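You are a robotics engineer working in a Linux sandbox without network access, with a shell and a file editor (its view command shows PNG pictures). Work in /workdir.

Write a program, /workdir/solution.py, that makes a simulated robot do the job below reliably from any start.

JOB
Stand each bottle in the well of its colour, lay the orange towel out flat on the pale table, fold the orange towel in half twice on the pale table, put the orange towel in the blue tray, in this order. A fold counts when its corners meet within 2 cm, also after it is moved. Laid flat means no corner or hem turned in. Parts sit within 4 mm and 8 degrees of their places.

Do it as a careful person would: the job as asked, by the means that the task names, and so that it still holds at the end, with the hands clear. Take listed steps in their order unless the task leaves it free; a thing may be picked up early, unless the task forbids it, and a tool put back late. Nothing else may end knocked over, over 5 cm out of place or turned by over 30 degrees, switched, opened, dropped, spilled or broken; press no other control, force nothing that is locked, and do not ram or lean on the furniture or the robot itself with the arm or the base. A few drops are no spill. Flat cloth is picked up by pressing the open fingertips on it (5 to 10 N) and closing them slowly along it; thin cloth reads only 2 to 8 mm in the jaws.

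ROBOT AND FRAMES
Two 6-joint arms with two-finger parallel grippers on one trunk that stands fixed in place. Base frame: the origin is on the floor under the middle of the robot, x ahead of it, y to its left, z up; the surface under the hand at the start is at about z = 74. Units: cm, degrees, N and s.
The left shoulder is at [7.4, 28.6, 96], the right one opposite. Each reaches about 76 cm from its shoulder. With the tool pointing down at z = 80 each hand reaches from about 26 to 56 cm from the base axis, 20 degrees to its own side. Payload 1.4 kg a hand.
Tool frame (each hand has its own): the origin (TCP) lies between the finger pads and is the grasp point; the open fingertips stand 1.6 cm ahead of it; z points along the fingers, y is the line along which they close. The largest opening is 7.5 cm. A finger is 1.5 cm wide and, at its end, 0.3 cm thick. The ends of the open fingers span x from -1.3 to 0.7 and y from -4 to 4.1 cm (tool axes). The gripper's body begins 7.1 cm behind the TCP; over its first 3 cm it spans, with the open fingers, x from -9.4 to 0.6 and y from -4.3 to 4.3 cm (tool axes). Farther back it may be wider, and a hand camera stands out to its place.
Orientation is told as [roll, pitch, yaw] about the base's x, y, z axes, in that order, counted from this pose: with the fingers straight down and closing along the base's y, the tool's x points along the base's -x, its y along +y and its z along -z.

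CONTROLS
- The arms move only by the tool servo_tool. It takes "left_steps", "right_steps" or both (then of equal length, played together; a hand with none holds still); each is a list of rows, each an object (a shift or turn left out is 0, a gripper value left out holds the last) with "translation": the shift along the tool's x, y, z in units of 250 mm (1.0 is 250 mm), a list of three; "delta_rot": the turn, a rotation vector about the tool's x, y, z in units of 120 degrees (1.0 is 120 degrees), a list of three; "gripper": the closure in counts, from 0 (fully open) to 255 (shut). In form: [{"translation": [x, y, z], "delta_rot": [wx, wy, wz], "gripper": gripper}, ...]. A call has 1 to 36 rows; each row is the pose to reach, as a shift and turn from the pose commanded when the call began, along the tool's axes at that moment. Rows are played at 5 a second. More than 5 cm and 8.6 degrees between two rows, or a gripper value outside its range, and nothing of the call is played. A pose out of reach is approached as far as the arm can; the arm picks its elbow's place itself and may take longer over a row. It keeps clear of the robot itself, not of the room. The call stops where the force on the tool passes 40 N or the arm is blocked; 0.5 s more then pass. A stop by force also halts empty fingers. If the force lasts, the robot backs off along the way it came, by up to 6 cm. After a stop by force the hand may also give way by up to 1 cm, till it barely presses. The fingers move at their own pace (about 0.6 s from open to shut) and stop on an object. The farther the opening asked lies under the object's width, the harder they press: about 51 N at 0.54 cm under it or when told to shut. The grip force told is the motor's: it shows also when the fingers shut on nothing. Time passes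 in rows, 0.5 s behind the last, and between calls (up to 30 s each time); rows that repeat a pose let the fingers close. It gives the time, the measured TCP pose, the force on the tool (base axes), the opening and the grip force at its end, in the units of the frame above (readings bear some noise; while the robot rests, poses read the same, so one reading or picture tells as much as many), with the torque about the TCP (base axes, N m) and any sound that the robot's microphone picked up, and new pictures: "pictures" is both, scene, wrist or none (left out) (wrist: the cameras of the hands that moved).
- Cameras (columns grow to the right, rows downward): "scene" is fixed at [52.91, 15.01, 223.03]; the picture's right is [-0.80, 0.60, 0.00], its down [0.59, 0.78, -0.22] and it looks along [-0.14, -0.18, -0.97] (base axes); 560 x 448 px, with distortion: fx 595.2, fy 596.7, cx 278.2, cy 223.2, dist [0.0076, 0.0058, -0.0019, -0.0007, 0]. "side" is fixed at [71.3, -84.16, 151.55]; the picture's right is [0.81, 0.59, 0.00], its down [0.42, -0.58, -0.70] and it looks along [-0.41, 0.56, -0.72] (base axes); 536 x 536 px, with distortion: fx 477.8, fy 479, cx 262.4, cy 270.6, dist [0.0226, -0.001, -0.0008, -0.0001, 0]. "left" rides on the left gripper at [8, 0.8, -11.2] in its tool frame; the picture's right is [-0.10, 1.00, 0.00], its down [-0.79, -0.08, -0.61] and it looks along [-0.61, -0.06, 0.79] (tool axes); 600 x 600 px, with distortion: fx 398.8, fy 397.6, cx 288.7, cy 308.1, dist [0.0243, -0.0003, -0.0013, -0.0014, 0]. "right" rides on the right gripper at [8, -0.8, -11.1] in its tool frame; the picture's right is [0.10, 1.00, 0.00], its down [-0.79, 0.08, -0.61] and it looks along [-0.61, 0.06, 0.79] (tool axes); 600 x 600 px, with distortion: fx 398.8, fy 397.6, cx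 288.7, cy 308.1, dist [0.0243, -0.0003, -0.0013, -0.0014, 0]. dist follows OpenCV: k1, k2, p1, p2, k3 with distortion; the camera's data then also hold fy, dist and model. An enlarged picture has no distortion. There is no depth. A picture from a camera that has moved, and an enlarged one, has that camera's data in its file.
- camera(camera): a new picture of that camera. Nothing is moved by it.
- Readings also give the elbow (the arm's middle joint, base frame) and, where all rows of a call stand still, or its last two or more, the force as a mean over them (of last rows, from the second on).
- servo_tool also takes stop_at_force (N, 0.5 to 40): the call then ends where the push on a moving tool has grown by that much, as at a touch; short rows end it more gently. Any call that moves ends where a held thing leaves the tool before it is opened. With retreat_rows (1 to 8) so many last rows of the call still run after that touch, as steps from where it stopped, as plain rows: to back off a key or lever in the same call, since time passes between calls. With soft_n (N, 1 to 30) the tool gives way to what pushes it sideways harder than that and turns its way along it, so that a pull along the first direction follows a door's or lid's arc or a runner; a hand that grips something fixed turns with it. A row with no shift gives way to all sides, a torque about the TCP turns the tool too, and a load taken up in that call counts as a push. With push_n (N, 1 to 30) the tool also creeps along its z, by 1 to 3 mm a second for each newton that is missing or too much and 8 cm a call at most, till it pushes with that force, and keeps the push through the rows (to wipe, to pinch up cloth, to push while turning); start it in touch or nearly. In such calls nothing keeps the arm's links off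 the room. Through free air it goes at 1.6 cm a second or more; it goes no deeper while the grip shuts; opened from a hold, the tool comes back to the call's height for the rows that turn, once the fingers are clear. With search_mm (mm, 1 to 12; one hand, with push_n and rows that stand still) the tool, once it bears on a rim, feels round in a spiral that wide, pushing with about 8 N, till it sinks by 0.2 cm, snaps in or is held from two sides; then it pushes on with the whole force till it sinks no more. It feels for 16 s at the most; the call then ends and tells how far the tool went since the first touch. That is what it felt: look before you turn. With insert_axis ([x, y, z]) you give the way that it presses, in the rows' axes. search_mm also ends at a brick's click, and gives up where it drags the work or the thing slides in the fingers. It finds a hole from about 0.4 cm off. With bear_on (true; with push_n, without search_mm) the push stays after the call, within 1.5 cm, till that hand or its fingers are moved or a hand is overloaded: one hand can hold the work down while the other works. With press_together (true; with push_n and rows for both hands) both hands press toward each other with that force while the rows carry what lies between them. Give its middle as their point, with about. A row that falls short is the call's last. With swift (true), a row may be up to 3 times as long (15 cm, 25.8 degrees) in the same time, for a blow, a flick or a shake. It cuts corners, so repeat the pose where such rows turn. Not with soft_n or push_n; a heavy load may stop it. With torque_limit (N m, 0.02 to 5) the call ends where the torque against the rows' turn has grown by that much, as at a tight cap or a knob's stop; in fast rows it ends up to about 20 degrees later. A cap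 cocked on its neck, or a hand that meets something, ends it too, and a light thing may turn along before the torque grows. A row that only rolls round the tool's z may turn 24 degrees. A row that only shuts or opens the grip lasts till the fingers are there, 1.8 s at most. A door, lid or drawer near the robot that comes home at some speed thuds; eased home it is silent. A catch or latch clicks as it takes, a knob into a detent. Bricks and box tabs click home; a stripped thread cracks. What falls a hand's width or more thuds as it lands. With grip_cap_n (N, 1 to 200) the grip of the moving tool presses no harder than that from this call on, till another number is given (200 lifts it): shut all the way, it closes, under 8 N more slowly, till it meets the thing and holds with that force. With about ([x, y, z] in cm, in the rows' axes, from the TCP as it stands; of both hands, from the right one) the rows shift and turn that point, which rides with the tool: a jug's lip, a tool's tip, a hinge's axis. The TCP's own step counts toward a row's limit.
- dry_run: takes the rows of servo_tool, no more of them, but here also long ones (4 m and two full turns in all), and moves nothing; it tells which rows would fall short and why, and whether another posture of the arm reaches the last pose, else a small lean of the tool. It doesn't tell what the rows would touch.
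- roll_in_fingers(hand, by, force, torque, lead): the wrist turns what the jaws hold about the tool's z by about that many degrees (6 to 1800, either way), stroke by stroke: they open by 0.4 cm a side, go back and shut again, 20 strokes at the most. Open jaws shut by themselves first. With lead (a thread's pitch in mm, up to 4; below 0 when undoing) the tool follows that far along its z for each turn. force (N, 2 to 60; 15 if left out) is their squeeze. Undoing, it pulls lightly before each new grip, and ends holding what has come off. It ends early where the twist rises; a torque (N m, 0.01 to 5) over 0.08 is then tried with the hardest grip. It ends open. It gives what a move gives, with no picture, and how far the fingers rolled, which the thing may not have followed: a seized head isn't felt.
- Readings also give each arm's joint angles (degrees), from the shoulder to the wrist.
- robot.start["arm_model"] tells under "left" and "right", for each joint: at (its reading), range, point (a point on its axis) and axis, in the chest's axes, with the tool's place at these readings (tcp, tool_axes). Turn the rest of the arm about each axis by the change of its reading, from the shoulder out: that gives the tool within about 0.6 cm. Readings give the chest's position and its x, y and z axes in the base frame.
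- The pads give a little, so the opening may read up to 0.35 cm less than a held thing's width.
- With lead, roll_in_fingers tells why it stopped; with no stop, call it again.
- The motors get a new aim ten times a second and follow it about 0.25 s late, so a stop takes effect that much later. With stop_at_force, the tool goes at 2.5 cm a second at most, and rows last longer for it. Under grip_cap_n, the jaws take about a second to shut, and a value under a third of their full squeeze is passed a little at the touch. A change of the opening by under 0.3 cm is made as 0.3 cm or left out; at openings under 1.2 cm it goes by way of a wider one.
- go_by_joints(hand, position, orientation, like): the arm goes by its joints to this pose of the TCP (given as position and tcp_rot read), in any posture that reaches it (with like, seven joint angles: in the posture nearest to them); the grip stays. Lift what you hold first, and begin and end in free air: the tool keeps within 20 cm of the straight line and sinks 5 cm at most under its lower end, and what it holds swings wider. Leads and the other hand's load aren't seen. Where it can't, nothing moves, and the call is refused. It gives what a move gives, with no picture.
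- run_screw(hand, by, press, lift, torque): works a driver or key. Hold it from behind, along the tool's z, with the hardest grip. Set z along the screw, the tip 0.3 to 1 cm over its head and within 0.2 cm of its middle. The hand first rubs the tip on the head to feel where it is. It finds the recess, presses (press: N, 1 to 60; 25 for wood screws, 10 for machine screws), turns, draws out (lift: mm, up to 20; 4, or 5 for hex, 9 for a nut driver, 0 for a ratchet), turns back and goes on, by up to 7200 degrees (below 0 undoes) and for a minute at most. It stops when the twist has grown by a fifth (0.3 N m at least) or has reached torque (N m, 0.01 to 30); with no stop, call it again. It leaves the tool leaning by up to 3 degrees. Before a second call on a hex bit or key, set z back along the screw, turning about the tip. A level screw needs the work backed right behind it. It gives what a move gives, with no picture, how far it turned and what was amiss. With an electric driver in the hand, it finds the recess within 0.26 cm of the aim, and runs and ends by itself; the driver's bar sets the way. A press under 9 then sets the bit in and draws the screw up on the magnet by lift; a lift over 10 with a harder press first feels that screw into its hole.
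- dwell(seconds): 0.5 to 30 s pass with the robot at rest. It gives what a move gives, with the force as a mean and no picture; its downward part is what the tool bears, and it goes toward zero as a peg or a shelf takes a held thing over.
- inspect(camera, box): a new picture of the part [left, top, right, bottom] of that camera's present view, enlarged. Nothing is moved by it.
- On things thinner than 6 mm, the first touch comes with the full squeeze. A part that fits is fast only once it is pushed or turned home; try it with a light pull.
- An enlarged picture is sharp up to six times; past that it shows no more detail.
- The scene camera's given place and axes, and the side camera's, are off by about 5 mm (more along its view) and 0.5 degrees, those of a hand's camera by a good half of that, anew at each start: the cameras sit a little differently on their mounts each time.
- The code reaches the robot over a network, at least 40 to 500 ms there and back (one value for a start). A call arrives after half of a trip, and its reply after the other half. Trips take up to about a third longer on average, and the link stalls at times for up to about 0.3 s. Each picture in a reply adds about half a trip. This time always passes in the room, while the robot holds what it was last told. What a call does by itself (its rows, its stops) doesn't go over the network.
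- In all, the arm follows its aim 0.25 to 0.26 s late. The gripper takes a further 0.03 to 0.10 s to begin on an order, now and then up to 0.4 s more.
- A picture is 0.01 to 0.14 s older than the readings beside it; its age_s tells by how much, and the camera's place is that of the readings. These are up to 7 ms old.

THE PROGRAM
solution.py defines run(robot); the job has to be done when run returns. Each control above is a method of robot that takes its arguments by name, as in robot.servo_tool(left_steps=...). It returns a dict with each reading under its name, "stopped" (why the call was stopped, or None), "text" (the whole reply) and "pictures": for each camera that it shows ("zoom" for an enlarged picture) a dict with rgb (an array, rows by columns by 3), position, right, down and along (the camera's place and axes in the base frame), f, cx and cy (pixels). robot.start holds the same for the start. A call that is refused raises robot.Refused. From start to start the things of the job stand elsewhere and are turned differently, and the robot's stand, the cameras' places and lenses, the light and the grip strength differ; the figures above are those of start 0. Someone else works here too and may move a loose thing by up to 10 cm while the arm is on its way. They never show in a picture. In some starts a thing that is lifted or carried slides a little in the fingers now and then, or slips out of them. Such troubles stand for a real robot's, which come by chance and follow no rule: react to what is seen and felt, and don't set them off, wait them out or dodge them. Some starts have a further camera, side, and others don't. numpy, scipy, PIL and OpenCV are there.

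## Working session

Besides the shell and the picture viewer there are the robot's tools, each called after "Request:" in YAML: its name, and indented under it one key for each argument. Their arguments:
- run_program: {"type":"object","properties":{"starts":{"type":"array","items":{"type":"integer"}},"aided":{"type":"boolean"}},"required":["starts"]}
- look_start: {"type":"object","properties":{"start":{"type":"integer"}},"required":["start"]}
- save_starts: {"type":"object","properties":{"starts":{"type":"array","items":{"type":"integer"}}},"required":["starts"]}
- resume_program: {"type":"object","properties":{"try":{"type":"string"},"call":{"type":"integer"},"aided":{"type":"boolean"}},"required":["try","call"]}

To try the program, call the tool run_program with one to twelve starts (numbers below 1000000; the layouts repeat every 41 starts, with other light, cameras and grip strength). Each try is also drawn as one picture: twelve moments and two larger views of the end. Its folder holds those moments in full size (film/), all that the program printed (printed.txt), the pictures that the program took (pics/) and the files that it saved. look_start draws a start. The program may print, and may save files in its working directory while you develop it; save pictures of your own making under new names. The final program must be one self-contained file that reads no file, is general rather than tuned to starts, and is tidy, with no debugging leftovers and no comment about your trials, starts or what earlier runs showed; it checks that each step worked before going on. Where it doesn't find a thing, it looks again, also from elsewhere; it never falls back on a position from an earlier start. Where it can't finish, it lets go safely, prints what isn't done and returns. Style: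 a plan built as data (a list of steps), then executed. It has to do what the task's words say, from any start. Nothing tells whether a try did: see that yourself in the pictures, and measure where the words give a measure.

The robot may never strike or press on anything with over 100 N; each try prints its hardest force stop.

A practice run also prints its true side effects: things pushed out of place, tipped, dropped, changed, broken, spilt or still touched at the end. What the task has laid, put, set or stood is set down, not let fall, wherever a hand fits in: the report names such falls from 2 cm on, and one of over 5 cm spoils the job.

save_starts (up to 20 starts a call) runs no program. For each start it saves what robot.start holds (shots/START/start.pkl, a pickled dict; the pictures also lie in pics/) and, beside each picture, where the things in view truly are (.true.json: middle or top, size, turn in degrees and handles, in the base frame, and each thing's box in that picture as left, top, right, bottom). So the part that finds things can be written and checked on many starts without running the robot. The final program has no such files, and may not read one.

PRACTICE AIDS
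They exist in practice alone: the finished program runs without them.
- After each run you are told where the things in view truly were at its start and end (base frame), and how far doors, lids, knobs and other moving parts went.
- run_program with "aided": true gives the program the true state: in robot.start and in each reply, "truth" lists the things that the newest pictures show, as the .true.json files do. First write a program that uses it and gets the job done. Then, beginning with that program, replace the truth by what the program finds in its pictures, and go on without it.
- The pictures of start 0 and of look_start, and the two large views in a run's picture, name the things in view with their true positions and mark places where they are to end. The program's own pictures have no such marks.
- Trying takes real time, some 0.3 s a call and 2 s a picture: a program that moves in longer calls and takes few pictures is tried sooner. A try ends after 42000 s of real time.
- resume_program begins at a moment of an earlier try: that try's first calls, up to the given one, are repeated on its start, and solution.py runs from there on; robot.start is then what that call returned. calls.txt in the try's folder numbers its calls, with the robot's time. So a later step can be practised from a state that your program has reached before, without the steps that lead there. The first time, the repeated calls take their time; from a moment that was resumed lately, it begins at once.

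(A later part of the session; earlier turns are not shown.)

```bash
cd /workdir && cat src/p9_job.py src/p7_cloth.py src/dbg.py
```

```text
# ---------------------------------------------------------------- the job

# act makes one attempt and looks at its outcome, done judges that outcome, recover makes ready for
# another attempt after a mishap, and needs is the step whose outcome this one builds on.
Step = namedtuple("Step", "name act done recover attempts needs")


def recover_bottles(rig, room):
    if not holds_bottle(rig, room):
        room.held = None
        rig.set_jaws(HANDS, 3.9, grip_cap_n=200)
    survey_bench(rig, room)
    if room.held:
        park_bottle(rig, room)


def recover_towel(rig, room):
    """Lay down whatever cloth the hands still hold, and look at it afresh."""
    hands = holding(rig)
    if hands:
        lane, arms = plan_lane(room.obstacles())[1], rig.arms
        tips = np.array([arms[hand].tip for hand in hands])
        for hand in set(HANDS) - set(hands):
            rig.set_jaws([hand], 5.0)
            raise_hands(rig, room.obstacles(), [hand])
        drop = tips[:, 2].max() - TABLE_Z - 3.5
        with contextlib.suppress(Trouble):
            if drop > 20 and len(hands) == 1:
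                make_way(rig, opposite(hands[0]), room.obstacles())
            way = placed(lane, [30, 0, 0]) - tips.mean(0) if drop > 20 else 0
            carry(rig, [({hand: Pose(at_height(tip + way * along, tip[2] - drop * down), arms[hand].aim.R)
                          for hand, tip in zip(hands, tips)}, 40) for along, down in ((0.7, 0.3), (1, 1))],
                  room.obstacles(but=["tray"]), speed=12)
    rig.set_jaws(HANDS, 5.0)
    survey_towel(rig, room)


def build_plan():
    """The steps of the job, in their order."""
    ready = Step("calibrate the arms and the cameras", calibrate, lambda room: room.calibrated,
                 lambda rig, room: raise_hands(rig, []), 3, None)
    bench = Step("find the bottles' holder", survey_bench, lambda room: room.holder,
                 recover_bottles, 3, ready)
    bottles = Step("stand each bottle in its well", seat_next_bottle, all_seated,
                   recover_bottles, 30, bench)
    found = Step("find the towel and the tray", survey_towel, lambda room: room.towel and room.tray,
                 recover_towel, 3, bottles)
    roomy = Step("make room for the towel", make_room, lambda room: room.tray and spare_room(room) > 3.6,
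                 recover_towel, 2, found)
    flat = Step("lay the towel out flat", flatten_towel, lies_flat, recover_towel, 30, found)
    halved = Step("fold the towel in half", halve_towel, is_halved, recover_towel, 8, flat)
    eased = Step("ease the upper layer", ease_top_layer, is_eased, recover_towel, 10, halved)
    turned = Step("turn the halved towel", turn_towel, is_turned, recover_towel, 10, eased)
    quartered = Step("fold the towel in half again", quarter_towel, is_quartered, recover_towel, 8, turned)
    stowed = Step("put the towel in the tray", put_in_tray, is_stowed, recover_towel, 8, quartered)
    tidy = Step("put the tray back", lambda rig, room: push_tray(rig, room, -room.tray_shift),
                lambda room: abs(room.tray_shift) < 2, recover_towel, 3, None)
    return [ready, bench, bottles, found, roomy, flat, halved, eased, turned, quartered, stowed, tidy]


def carry_out(rig, room, step):
    """Attempt a step until it is done, making good the steps that it builds on if need be."""
    while not step.done(room):
        if room.tries[step.name] >= step.attempts or step.needs and not carry_out(rig, room, step.needs):
            return False
        room.tries[step.name] += 1
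        dbg("STEP", step.name, room.tries[step.name]); dbg_cap(60 if "flat" in step.name else 200)  #dbg
        for action in (step.act, step.recover, step.recover, step.recover):
            try:
                action(rig, room)
                break
            except Trouble as trouble:
                print(f"{step.name}: {trouble}")
                dbg("TROUBLE", trouble)  #dbg
    return True


def run(robot):
    rig, room, undone = Rig(robot), Room(), []
    for step in build_plan():
        if step.needs in undone or not carry_out(rig, room, step):
            undone.append(step)
    print("Not done: " + "; ".join(step.name for step in undone) if undone else "The job is done.")

# ---------------------------------------------------------------- handling cloth

EMPTY_JAWS = 0.03
SPLAY = 36.0
TILTS = combinations(*[range(-105, 106, 15)] * 3).T
TILTS = TILTS[norm(TILTS) <= 106]
PLATE_BERTH = OWN_BODY[0]._replace(rounding=1.5)

# One finger pins the cloth at the anchor. The other starts outside it, lower by the tilt, and
# sweeps along the bearing inward. Without drift, both sweep toward each other.
Pinch = namedtuple("Pinch", "anchor inward opening tilt drift", defaults=[1])


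def best_pair(poses, costs):
    """The least cost for one or both hands, and the pose or row of poses that each takes for it."""
    if len(poses) == 1:
        (hand, total), = costs.items()
        return total.min(), {hand: chosen(poses[hand], total.argmin())}
    few = {hand: np.argsort(costs[hand])[:90] for hand in HANDS}
    (left, radii), (right, _) = (arm_balls(hand, chosen(poses[hand], few[hand]), HAND_ROOM)
                                 for hand in HANDS)
    gap = norm(left[:, None, ..., :7, None, :] - right[..., None, :7, :]) - radii[:7, None] - radii[:7]
    total = (costs["left"][few["left"], None] + costs["right"][few["right"]]
             + tightness(gap.reshape(*gap.shape[:2], -1).min(-1)))
    picks = np.unravel_index(total.argmin(), total.shape)
    return total.min(), {hand: chosen(poses[hand], few[hand][k]) for hand, k in zip(HANDS, picks)}


def to_inner_finger(pinch, R):
    return R[..., 1] * np.sign(R[..., 1] @ heading(pinch.inward))[..., None]


def closed_to(pinch, pose, width):
    """The pose at which jaws that have closed to this width keep to the anchor and to the table."""
    drift = pinch.drift * (pinch.opening - width) / 2
    return shifted(pose, drift * to_inner_finger(pinch, pose.R) * [1, 1, -1])


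def plan_pinches(rig, pinches, obstacles, freedom, then=None, yaws=(90, -90), leans=range(-36, 43, 6),
                 play=20):
    """The cost and the hands' poses for their pinches.

    freedom tells how far the jaws may turn. then gives each hand a motion that is to follow, and
    play how far they may turn during that.
    """
    off, flip, lean = combinations(freedom * np.arange(-2, 3) / 1.5, yaws, leans)
    poses, costs, obstacles = {}, {}, obstacles + [PLATE_BERTH]
    for hand, pinch in pinches.items():
        R = (attitude(pinch.inward + flip + off, 0, -np.sign(flip) * pinch.tilt)
             @ turn_by(np.outer(lean, [0, -1, 0])))
        tips = pinch.anchor - pinch.opening / 2 * to_inner_finger(pinch, R)
        # A leaning finger stands on one corner of its end.
        tips += 0.5 * R[..., 0] * np.clip(3 * R[:, 2:, 0], -1, 1)
        poses[hand] = low = tip_pose(tips, R)
        other = rig.arms[opposite(hand)].aim if len(pinches) == 1 else None
        costs[hand] = (off / freedom) ** 2 + (lean / 25) ** 2 + sum(
            awkwardness(rig, hand, shifted(low, z * UP), obstacles, pinch.opening, other) / 2
            for z in (0, 7, TRAVEL_Z - pinch.anchor[2]))
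        if then:
            later = awkwardness(rig, hand, joined(then[hand], low), obstacles)
            change = np.hypot(np.subtract.outer(off + flip, off + flip), np.subtract.outer(lean, lean))
            costs[hand] += np.minimum((later + (change / play) ** 2).min(1), 30)
    return best_pair(poses, costs)


def hover(rig, poses, obstacles, opening):
    """Bring open hands a little over their poses, from above."""
    approach(rig, {hand: aloft(pose) for hand, pose in poses.items()}, obstacles, opening=opening)
    rig.travel({hand: [shifted(pose, z * UP) for z in (7, 5)] for hand, pose in poses.items()})


def gather(rig, pinches, poses):
    """Press open fingertips on the cloth, and close them along it."""
    opening = pinches[next(iter(poses))].opening
    widths = np.r_[[opening] * 4, np.arange(opening, 1.2, -0.5), 0]
    # Rows in which a hand stands still would each wait for the fingers.
    ways = {hand: [shifted(closed_to(pinches[hand], pose, width), 0.12 * (1 - k % 2) * pose.R[:, 0])
                   for k, width in enumerate(widths)] for hand, pose in poses.items()}
    down = unit(sum(-UP @ pose.R for pose in poses.values()))
    pressing = {"push_n": 6, "insert_axis": down.tolist()}
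    stopped = rig.move(ways, opening=widths, **pressing)
    if stopped and all(rig.arms[hand].opening > opening - 1 for hand in poses):
        stopped = rig.move(ways, opening=widths, loaded=True)
    if stopped:
        rig.set_jaws(poses, 0.0, **pressing)


def pinch_cloth(rig, pinches, poses, together=False, lift=3.5):
    """Pinch cloth up from above; gives the point of it that each hand pinned."""
    rig.travel({hand: [shifted(pose, z * UP) for z in (2.5, 1, 0)] for hand, pose in poses.items()},
               loaded=True)
    for group in [poses] if together else [{hand: pose} for hand, pose in poses.items()]:
        gather(rig, pinches, group)
    pinned = {hand: rig.arms[hand].tip for hand in poses}
    rig.travel({hand: [Pose(rig.arms[hand].pose.p + lift * UP, pose.R)]
                for hand, pose in poses.items()}, speed=8)
    check_hold(rig, poses)
    return pinned


def holding(rig):
    return [hand for hand, arm in rig.arms.items() if EMPTY_JAWS < arm.opening < 3]


def check_hold(rig, hands):
    for hand in hands:
        if hand not in holding(rig):
            raise Trouble(f"the {hand} hand holds no cloth")


def pursue(rig, ways, **options):
    """Lead hands through their waypoints, going on where a pose between two of them falls short."""
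    hand = next(iter(ways))
    for _ in range(4):
        path = stacked([rig.arms[hand].aim] + ways[hand]).p
        stopped = rig.move(ways, **options)
        if stopped != OUT_OF_REACH:
            break
        away = norm(path - rig.arms[hand].pose.p)
        passed = np.argmin(away[:-1] + away[1:] - norm(np.diff(path, axis=0)))
        ways = {name: way[passed:] for name, way in ways.items()}
    return stopped


def carry(rig, stations, obstacles, pitching=0.5, **options):
    """Lead held cloth through stations.

    A station is ({hand: the fingertip's place with the tool's axes}, how far these may turn).
    pitching is what a turn about the line between the hands costs, as against other turns.
    """
    poses = {hand: arm.aim for hand, arm in rig.arms.items()}
    ways, obstacles = {hand: [] for hand in stations[0][0]}, obstacles + [PLATE_BERTH]
    for tips, freedom in stations:
        between = unit(tips["left"].p - tips["right"].p) if len(tips) > 1 else np.zeros(3)
        tilts = TILTS @ turn("z", -bearing(between))
        turned = (norm(tilts) ** 2 + (pitching - 1) * (tilts @ between) ** 2) / freedom ** 2
        choices, costs = {}, {}
        for hand, tip in tips.items():
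            choices[hand] = tip_pose(tip.p, turn_by(tilts) @ tip.R)
            motion = norm(inverse(hand, choices[hand]) - inverse(hand, poses[hand]))
            other = None if len(tips) > 1 else poses[opposite(hand)]
            costs[hand] = (turned + (motion / 120) ** 2
                           + awkwardness(rig, hand, choices[hand], obstacles, other=other))
        cost, best = best_pair(choices, costs)
        dbg("  carry", [(h[0], tips[h].p, turn_vector(best[h].R @ tips[h].R.T).round()) for h in tips], cost)  #dbg
        if np.isinf(cost):
            raise Trouble("the cloth cannot be carried there")
        poses.update(best)
        for hand in tips:
            ways[hand].append(best[hand])
    stopped = pursue(rig, ways, loaded=len(ways) > 1, **options)
    if stopped and (stopped == OUT_OF_REACH or "stop_at_force" not in options):
        raise Trouble(stopped)
    check_hold(rig, ways)


def station(yaws, line, ahead, height, span, splay, freedom, lean=0.0):
    """Hands over a line on the table; splay turns their jaws toward the corners' diagonals.

    ahead, height, splay and lean are for both hands alike, or pairs for the left and the right one.
    """
    rows = np.transpose(np.broadcast_arrays(ahead, [span / 2, -span / 2], height, splay, lean))
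    return {hand: Pose(placed(line, row[:3]),
                       line.R @ turn("y", -row[4]) @ attitude(yaws[hand] + HANDS[hand] * row[3]))
            for hand, row in zip(HANDS, rows) if hand in yaws}, freedom


def paired(hand, own, other):
    """A hand's own value and the other hand's, as a pair for the left and the right one."""
    return (own, other) if hand == "left" else (other, own)


def yaw_to_cloth(pinch, pose):
    return 90 * np.sign(wrapped(yaw_of(pose.R) - pinch.inward))


def let_go(rig, outward, obstacles, dabs=()):
    """Open the jaws with the inner fingers at rest, and leave each the way that its hem points.

    On their way these fingers dab the hem down, at the given distances.
    """
    aims, widths = {hand: rig.arms[hand].aim for hand in outward}, np.arange(1.5, 5.6)

    def leg(hand, width, along, rise):
        aim = aims[hand]
        drift = aim.R[:, 1] * np.sign(aim.R[:, 1] @ outward[hand])
        pose = shifted(aim, drift * (width - 0.5) / 2 + along * outward[hand] + rise * UP)
        lowest = placed(pose, FINGERTIP)[2] - abs(drift[2]) * width / 2
        return shifted(pose, max(TABLE_Z + 0.9 - lowest, 0) * UP)

    def room_along(hand, way):
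        return min(clearance(hand, stacked(way), obstacles + [PLATE_BERTH], widths[-1]).min(), 0.3)

    rig.move({hand: [leg(hand, w, 0, 0) for w in widths] for hand in aims}, opening=widths, loaded=True)
    # A hem that is to be dabbed at its very end is first left free to spring open.
    path = [(0, 2.2), (dabs[0] - 1, 1)] if dabs and dabs[0] > 1 else []
    path += [(at + 0.2 * k, rise) for at in dabs for k, rise in enumerate((0.2, -1.1, -1.1, 0.3))]
    path += [(dabs[-1] + 1, 2), (dabs[-1] + 1.2, 4)] if dabs else [(0.6, 0.3), (1, 2), (1.5, 4)]
    rig.move({hand: max(([leg(hand, widths[-1], share * along, rise) for along, rise in path]
                         for share in (1, 0.5, 0)), key=partial(room_along, hand)) for hand in aims},
             speed=8, loaded=True)
    raise_hands(rig, obstacles, outward)



# ---- development only
import pickle, traceback, sys, time
np.set_printoptions(precision=2, suppress=True, linewidth=220)
_LOG = open('log.txt', 'w', buffering=1)
_S = dict(n=0, t=0, truth={}, views=0, last=None)
def _f(x): return round(float(x), 2) if isinstance(x, (float, np.floating)) else x
def dbg(*a): print('[%d %.0fs]' % (_S['n'], _S['t']), *map(_f, a), file=_LOG)
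def dbg_move(rig, hand, goal, reply, options):
    arm = rig.arms[hand]
    dbg('   mv', hand[0], 'tip', arm.tip, 'err', arm.read.p - goal.p, norm(turn_vector(goal.R.T @ arm.read.R)), 'F', arm.force, 'w', arm.opening, options or '', reply['stopped'] or '',
        [l for l in reply['text'].split('\n') if not l.startswith(('left_', 'right_', 'chest', 'time', 'left joints', 'right joints', 'stopped in'))] or '')
def dbg_view(rig, view, name):
    _S['views'] += 1
    view.id = _S['n']
    with open('views.pkl', 'ab') as f:
        pickle.dump(dict(n=_S['n'], name=name, jpg=cv2.imencode('.jpg', view.rgb, [1, 97, cv2.IMWRITE_JPEG_SAMPLING_FACTOR, cv2.IMWRITE_JPEG_SAMPLING_FACTOR_444])[1], K=view.K, pose=tuple(view.pose), balance=view.balance, truth=dict(_S['truth']),
                         tools={h: tuple(a.pose) for h, a in rig.arms.items()}, openings={h: a.opening for h, a in rig.arms.items()}), f)
def dbg_img(name, rgb): cv2.imwrite('d%03d_%s.jpg' % (_S['n'], name), np.ascontiguousarray(rgb[..., ::-1]))
def truth(name): return _S['truth'].get(name)
def _take_truth(reply):
    for t in reply.get('truth') or []: _S['truth'][t['name']] = t
_call = Rig.call
def _logged(self, control, **k):
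    _S['n'] += 1
    reply = _call(self, control, **k)
    _S['t'] = reply.get('time', _S['t']); _S['last'] = reply
    _take_truth(reply)
    return reply
Rig.call = _logged
def save_cal(rig):
    pickle.dump(dict(errors={h: a.errors for h, a in rig.arms.items()}, scene=tuple(rig.scene.pose), balance=rig.balance), open('cal.pkl', 'wb'))
def dbg_bottle(view, mask, pose, room):
    im = view.rgb.copy(); im[morph(mask, cv2.MORPH_GRADIENT, 1) & mask] = (0, 255, 255)
    cv2.polylines(im, [cv2.convexHull(np.round(view.pixel(placed(pose, BOTTLE))).astype(np.int32))], True, (255, 0, 255), 1)
    for w in WELLS: cv2.polylines(im, [np.round(np.clip(view.pixel(placed(room.holder.pose, w + circle(2.125))), -9000, 9000)).astype(np.int32)], True, (0, 0, 0), 1)
    dbg_img('b', im)

def _true_towel():
    t = truth('orange towel')
    if not t: return ''
    c = np.array(t['own_corners'])
    return ('TRUE', c.ravel(), 'top', t['top_z'], 'open', t['lies_open'], 'gaps03,12,01,23', np.array([norm((c[a] - c[b])[:2]) for a, b in ((0, 3), (1, 2), (0, 1), (2, 3))]))
def dbg_towel(room):
    s = fit_sheet(room.towel)
    dbg('TOWEL area', area_within(room.towel.points), 'at', s.pose.p[:2], bearing(s.pose.R[:, 0]), 'sides', s.sides, 'ragged', s.ragged, 'flaws', [round(c.flaw, 1).item() for c in find_corners(room.towel)])
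    dbg('     ', *_true_towel())
PICS = False
def dbg_side(rig, r=24):
    if not PICS or _S.get('side') is False: return
    try:
        if 'side' not in _S: _S['side'] = rig.call('camera', camera='side')['pictures']['side']
        p = np.mean([rig.arms[h].tip for h in holding(rig) or HANDS], axis=0); p[2] = (p[2] + 74) / 2
        v = View.of(_S['side']); px = v.pixel(p + circle(r)); c = px.mean(0); s = max(np.ptp(px, axis=0).max() / 2, 45)
        c = np.clip(c, s, np.array(v.rgb.shape[1::-1]) - s)
        dbg_img('side', rig.call('inspect', camera='side', box=[int(c[0] - s), int(c[1] - s), int(c[0] + s), int(c[1] + s)])['pictures']['zoom']['rgb'])
        dbg('     ', *_true_towel())
    except Trouble: _S['side'] = False
def dbg_hold(rig, side=False):
    if not PICS: return
    for h in holding(rig): rig.hand_view(h)
    if side: dbg_side(rig, 18)
    else: dbg('     ', *_true_towel())
CAP = 900
class Capped(Exception): pass
def dbg_cap(more=0):
    if _S['t'] > CAP + more: raise Capped
_run, _calibrate = run, calibrate
def calibrate(rig, room): _calibrate(rig, room); save_cal(rig)
def run(robot):
    _take_truth(robot.start)
    try: _run(robot)
    except Capped: print('capped')
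def dbg_lowest(view, mask, ray):
    im = view.rgb.copy(); im[morph(mask, cv2.MORPH_GRADIENT, 1) & mask] = (0, 255, 255)
    cv2.circle(im, tuple(int(v) for v in view.pixel(view.pose.p + 20 * ray)), 9, (255, 0, 255), 2)
    dbg_img('low', im[::-1, ::-1])
```

```bash
cd /workdir && python3 dev/mkvar.py '[([1,10,2,13],dict(ease=[(60,1.5,0)])),([3,9,11,6],dict(ease=[(60,2.0,2.5)])),([4,12,5,7],dict(ease=[(56,4,2.5)]))]' && python3 dev/build.py tv te var && cat src/p6_towel_see.py && cat dev/f9.py dev/k.sh
```

```text
12
2692 lines
# ---------------------------------------------------------------- seeing the towel

TOWEL_LENGTH, TOWEL_WIDTH, LAYER = 44.8, 29.8, 0.6
# Points of the outline, anticlockwise and a quarter of a cm apart, and which of them are truly
# the towel's edge rather than that of the picture or of an arm.
Outline = namedtuple("Outline", "points sure")
# inward halves the corner; flaw is near 0 where it is square and sharp, with straight sides.
Corner = namedtuple("Corner", "point inward angle flaw")
# Corners and sides run anticlockwise from the near left; ragged is the outline's distance from them.
Sheet = namedtuple("Sheet", "pose corners sides ragged")


def find_towel(view, hidden, height=LAYER):
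    """The towel's outline in a view; hidden tells which points of the table cannot be seen."""
    orange = coloured(view, "orange")
    parts = patches(morph(mask_from_above(view, orange, TABLE), cv2.MORPH_OPEN, 3), 900)
    if not parts:
        raise Trouble("the orange towel is not in sight")
    extent = TABLE.point(np.argwhere(parts[0]))
    grid = Grid(extent.min(0) - 5, extent.max(0) + 5, 0.08)
    mask = morph(mask_from_above(view, orange, grid, TABLE_Z + 0.7 * height), cv2.MORPH_OPEN, 2)
    contours = cv2.findContours(mask.astype(np.uint8), cv2.RETR_EXTERNAL, cv2.CHAIN_APPROX_NONE)[0]
    points = smoothed(grid.point(max(contours, key=cv2.contourArea)[:, 0, ::-1]), 2)
    along = np.r_[0, np.cumsum(norm(np.diff(points, axis=0)))]
    points = np.stack([np.interp(np.arange(0, along[-1], 0.25), along, v) for v in points.T], -1)
    beside = points + 0.7 * unit(np.cross(np.roll(points, -2, 0) - np.roll(points, 2, 0), UP))
    on_wood = minimum_filter1d(sample(wooden(view), view.pixel(beside)), 7, mode="wrap") > 0.9
    return Outline(points, view.shows(points, 4) & (on_wood | ~hidden(points)))


def smoothed(loop, sigma):
    return gaussian_filter1d(loop, sigma, axis=0, mode="wrap")


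def area_within(points):
    return np.cross(points, np.roll(points, -1, 0))[:, 2].sum() / 2


def find_corners(outline):
    """All places where the outline juts out."""
    loop = smoothed(outline.points, 1.2)
    near, middle, far = (np.array([np.roll(loop, -k, 0), np.roll(loop, k, 0)]) for k in (4, 10, 16))
    sides = unit(far - near)
    angle = (bearing(sides[1]) - bearing(sides[0])) % 360
    bent = norm(np.cross(middle - near, sides)).sum(0)
    blunt = norm(np.cross(outline.points - near, sides)).sum(0)
    flaw = ((angle - 88) / 15) ** 2 + (bent / 0.2) ** 2 + (np.maximum(blunt - 0.25, 0) / 0.3) ** 2
    jut = (bearing(middle[1] - loop) - bearing(middle[0] - loop)) % 360
    peaks = ((jut == minimum_filter1d(jut, 21, mode="wrap")) & (jut < 155)
             & minimum_filter1d(outline.sure, 17, mode="wrap"))
    inward = unit(np.cross(UP, middle[0] - middle[1]))
    return [Corner(outline.points[k], inward[k], angle[k], flaw[k]) for k in np.flatnonzero(peaks)]


def sight_lowest(view):
    """The line of sight to the lowest point of the hanging towel, if that is in view."""
    mask = morph(coloured(view, "orange"), cv2.MORPH_OPEN, 3)
    for part in patches(mask, 1500):
        rays = unit(view.ray(np.argwhere(part)[:, ::-1]))
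        if rays[:, 2].max() > 0.4:
            dbg_lowest(view, mask, unit(rays[rays[:, 2] < rays[:, 2].min() + 0.015].mean(0)))  #dbg
            return view.pose.p, unit(rays[rays[:, 2] < rays[:, 2].min() + 0.015].mean(0))
    return None


def crossing(sights, guess):
    """The point nearest to lines of sight, and by how much they miss it; guess settles what they leave open."""
    def misses(point):
        return np.array([np.cross(point - eye, ray) for eye, ray in sights])

    point = least_squares(lambda point: np.append(misses(point), 0.06 * (point - guess)[:2]), guess).x
    return point, norm(misses(point)).max()


def edge_between(left, right):
    """A frame in the middle of an edge, with its y toward the left end."""
    return frame(at_height((left + right) / 2, TABLE_Z), bearing(left - right) - 90)


def fit_sheet(outline):
    """The four-sided figure that is nearest to an outline."""
    facing = (cv2.minAreaRect(outline.points[:, :2].astype(np.float32))[2] + 45) % 90 - 45
    corners = outline.points[(outline.points @ heading(facing + 135 + 90 * np.arange(4)).T).argmax(0)]
    sides = np.roll(corners, -1, 0) - corners
    inside = np.cross(unit(sides), outline.points[:, None] - corners)[..., 2].min(1)
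    facing = bearing(sides[1] - sides[3] + np.cross(UP, sides[0] - sides[2]))
    return Sheet(frame(corners.mean(0), facing), corners, norm(sides), abs(inside).max())


def find_far_edge(outline, near, width):
    """The frame of the edge that stays on the table while the one at near is lifted."""
    points = outline.points[outline.sure]
    points = points[local(near, points)[:, 0] > 12]
    if len(points) < 40:
        raise Trouble("the towel's far edge is not in sight")
    guess = Pose(placed(near, [np.percentile(local(near, points)[:, 0], 85), 0, 0]), near.R)
    points = points[local(guess, points)[:, 0] > -9]
    spread = np.array([5, 2, 0, 0, 0, 8])

    def misses(values):
        seen = local(moved(guess, values * spread), points)
        return np.r_[np.maximum(seen[:, 0], abs(seen[:, 1]) - width / 2) / 0.3, values]

    return moved(guess, spread * least_squares(misses, np.zeros(6), loss="soft_l1").x)


#!/usr/bin/env python3
# f9.py RUNNO [v]: layers 2,3,4 relative to 1 (a = out over hems, b = out over open side), from fold 2 on; frame from the next TOWEL line / given facing
import sys,re,os,glob,numpy as np
np.set_printoptions(precision=1,suppress=True,linewidth=220,floatmode='fixed',sign=' ')
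V=len(sys.argv)>2
for d in sorted(glob.glob(f'/workdir/runs/{sys.argv[1]}*')):
    L=open(d+'/log.txt').read().split('\n');on=False;order=None;print(os.path.basename(d),*[l.split('VARIANT')[1] for l in L if 'VARIANT' in l]);tag=''
    for i,l in enumerate(L):
        if 'STEP fold the towel in half again' in l:
            on=True
            p=[k for k in L[:i] if 'TRUE' in k][-1]
            c=np.array(re.search(r'TRUE \[(.*?)\]',p)[1].split(),float).reshape(4,3)
            near=np.argsort(c[:,0])[:2];far=np.argsort(c[:,0])[2:]
            near=near[np.argsort(-c[near,2])];far=far[np.argsort(c[far,2])]
            order=list(far)+list(near);c=c0=c[order]
            print('    half  a12 %.1f b12 %.1f | a34 %.1f b34(unfolded) %.1f'%(c[0,1]-c[1,1],c[1,0]-c[0,0],c[3,1]-c[2,1],c[3,0]-c[2,0]))
        if 'STEP lay' in l: on=False
        if on and re.search('STEP|TROUBLE|pat ',l): tag+=' '+re.sub(r'^\[.*?\] ','',l)[:22]
        if on and 'TRUE' in l:
            c=np.array(re.search(r'TRUE \[(.*?)\]',l)[1].split(),float).reshape(4,3)[order]
            m=re.search(r'TOWEL area \S+ at \[(.*?)\] (\S+) sides \[(.*?)\] ragged (\S+)',L[i-1])
            if m and float(m[3].split()[1])>20 and float(m[3].split()[0])>20: print('    eased a12 %.1f b12 %.1f | a34 %.1f b34(unfolded) %.1f   moved'%(c[0,1]-c[1,1],c[1,0]-c[0,0],c[3,1]-c[2,1],c[3,0]-c[2,0]),*(c-c0));tag=''
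            elif m:
                mid=c.mean(0)[:2]-np.array(m[1].split(),float);ang=np.radians(float(m[2])+90*np.arange(4));D=np.c_[np.cos(ang),np.sin(ang)]
                a=D[(D@mid).argmax()];b=np.array([-a[1],a[0]]);r=c-c[0];q=np.c_[r[:,:2]@a,r[:,:2]@b,r[:,2]];dd=lambda i,j:np.hypot(*(q[i]-q[j])[:2])
                print('   ',l[:10],*q[1:],' 12 %.1f 34 %.1f 23 %.1f 14 %.1f |%.1f %.1f'%(dd(0,1),dd(2,3),dd(1,2),dd(0,3),dd(0,2),dd(1,3)),'sides',np.array(m[3].split(),float),tag);tag=''
            elif V: print('         ',l[:10],c[0]-[0,0,74],'raw',*(c[1:]-c[0]),tag);tag=''
#!/bin/bash
# k.sh RUNNO: steps and towel states
for d in /workdir/runs/$1*; do echo "== $(basename $d)"; grep -A1 -E 'TOWEL' $d/log.txt | grep TRUE > /tmp/_t; grep -E 'STEP|TROUBLE|TOWEL|tray moved' -n $d/log.txt > /tmp/_a; grep -n -A1 TOWEL $d/log.txt | grep TRUE | sed -E 's/^([0-9]+)-.* top/\1:        top/' >> /tmp/_a; sort -n /tmp/_a | cut -d: -f2- | sed -E 's/np.float64//g; s/ +/ /g; s/\[ /[/g' | awk '/^ top/{printf "%s",$0;next}{printf "\n%s",$0}' | cut -c1-230; echo; grep -A8 Traceback $d/printed.txt; done
```

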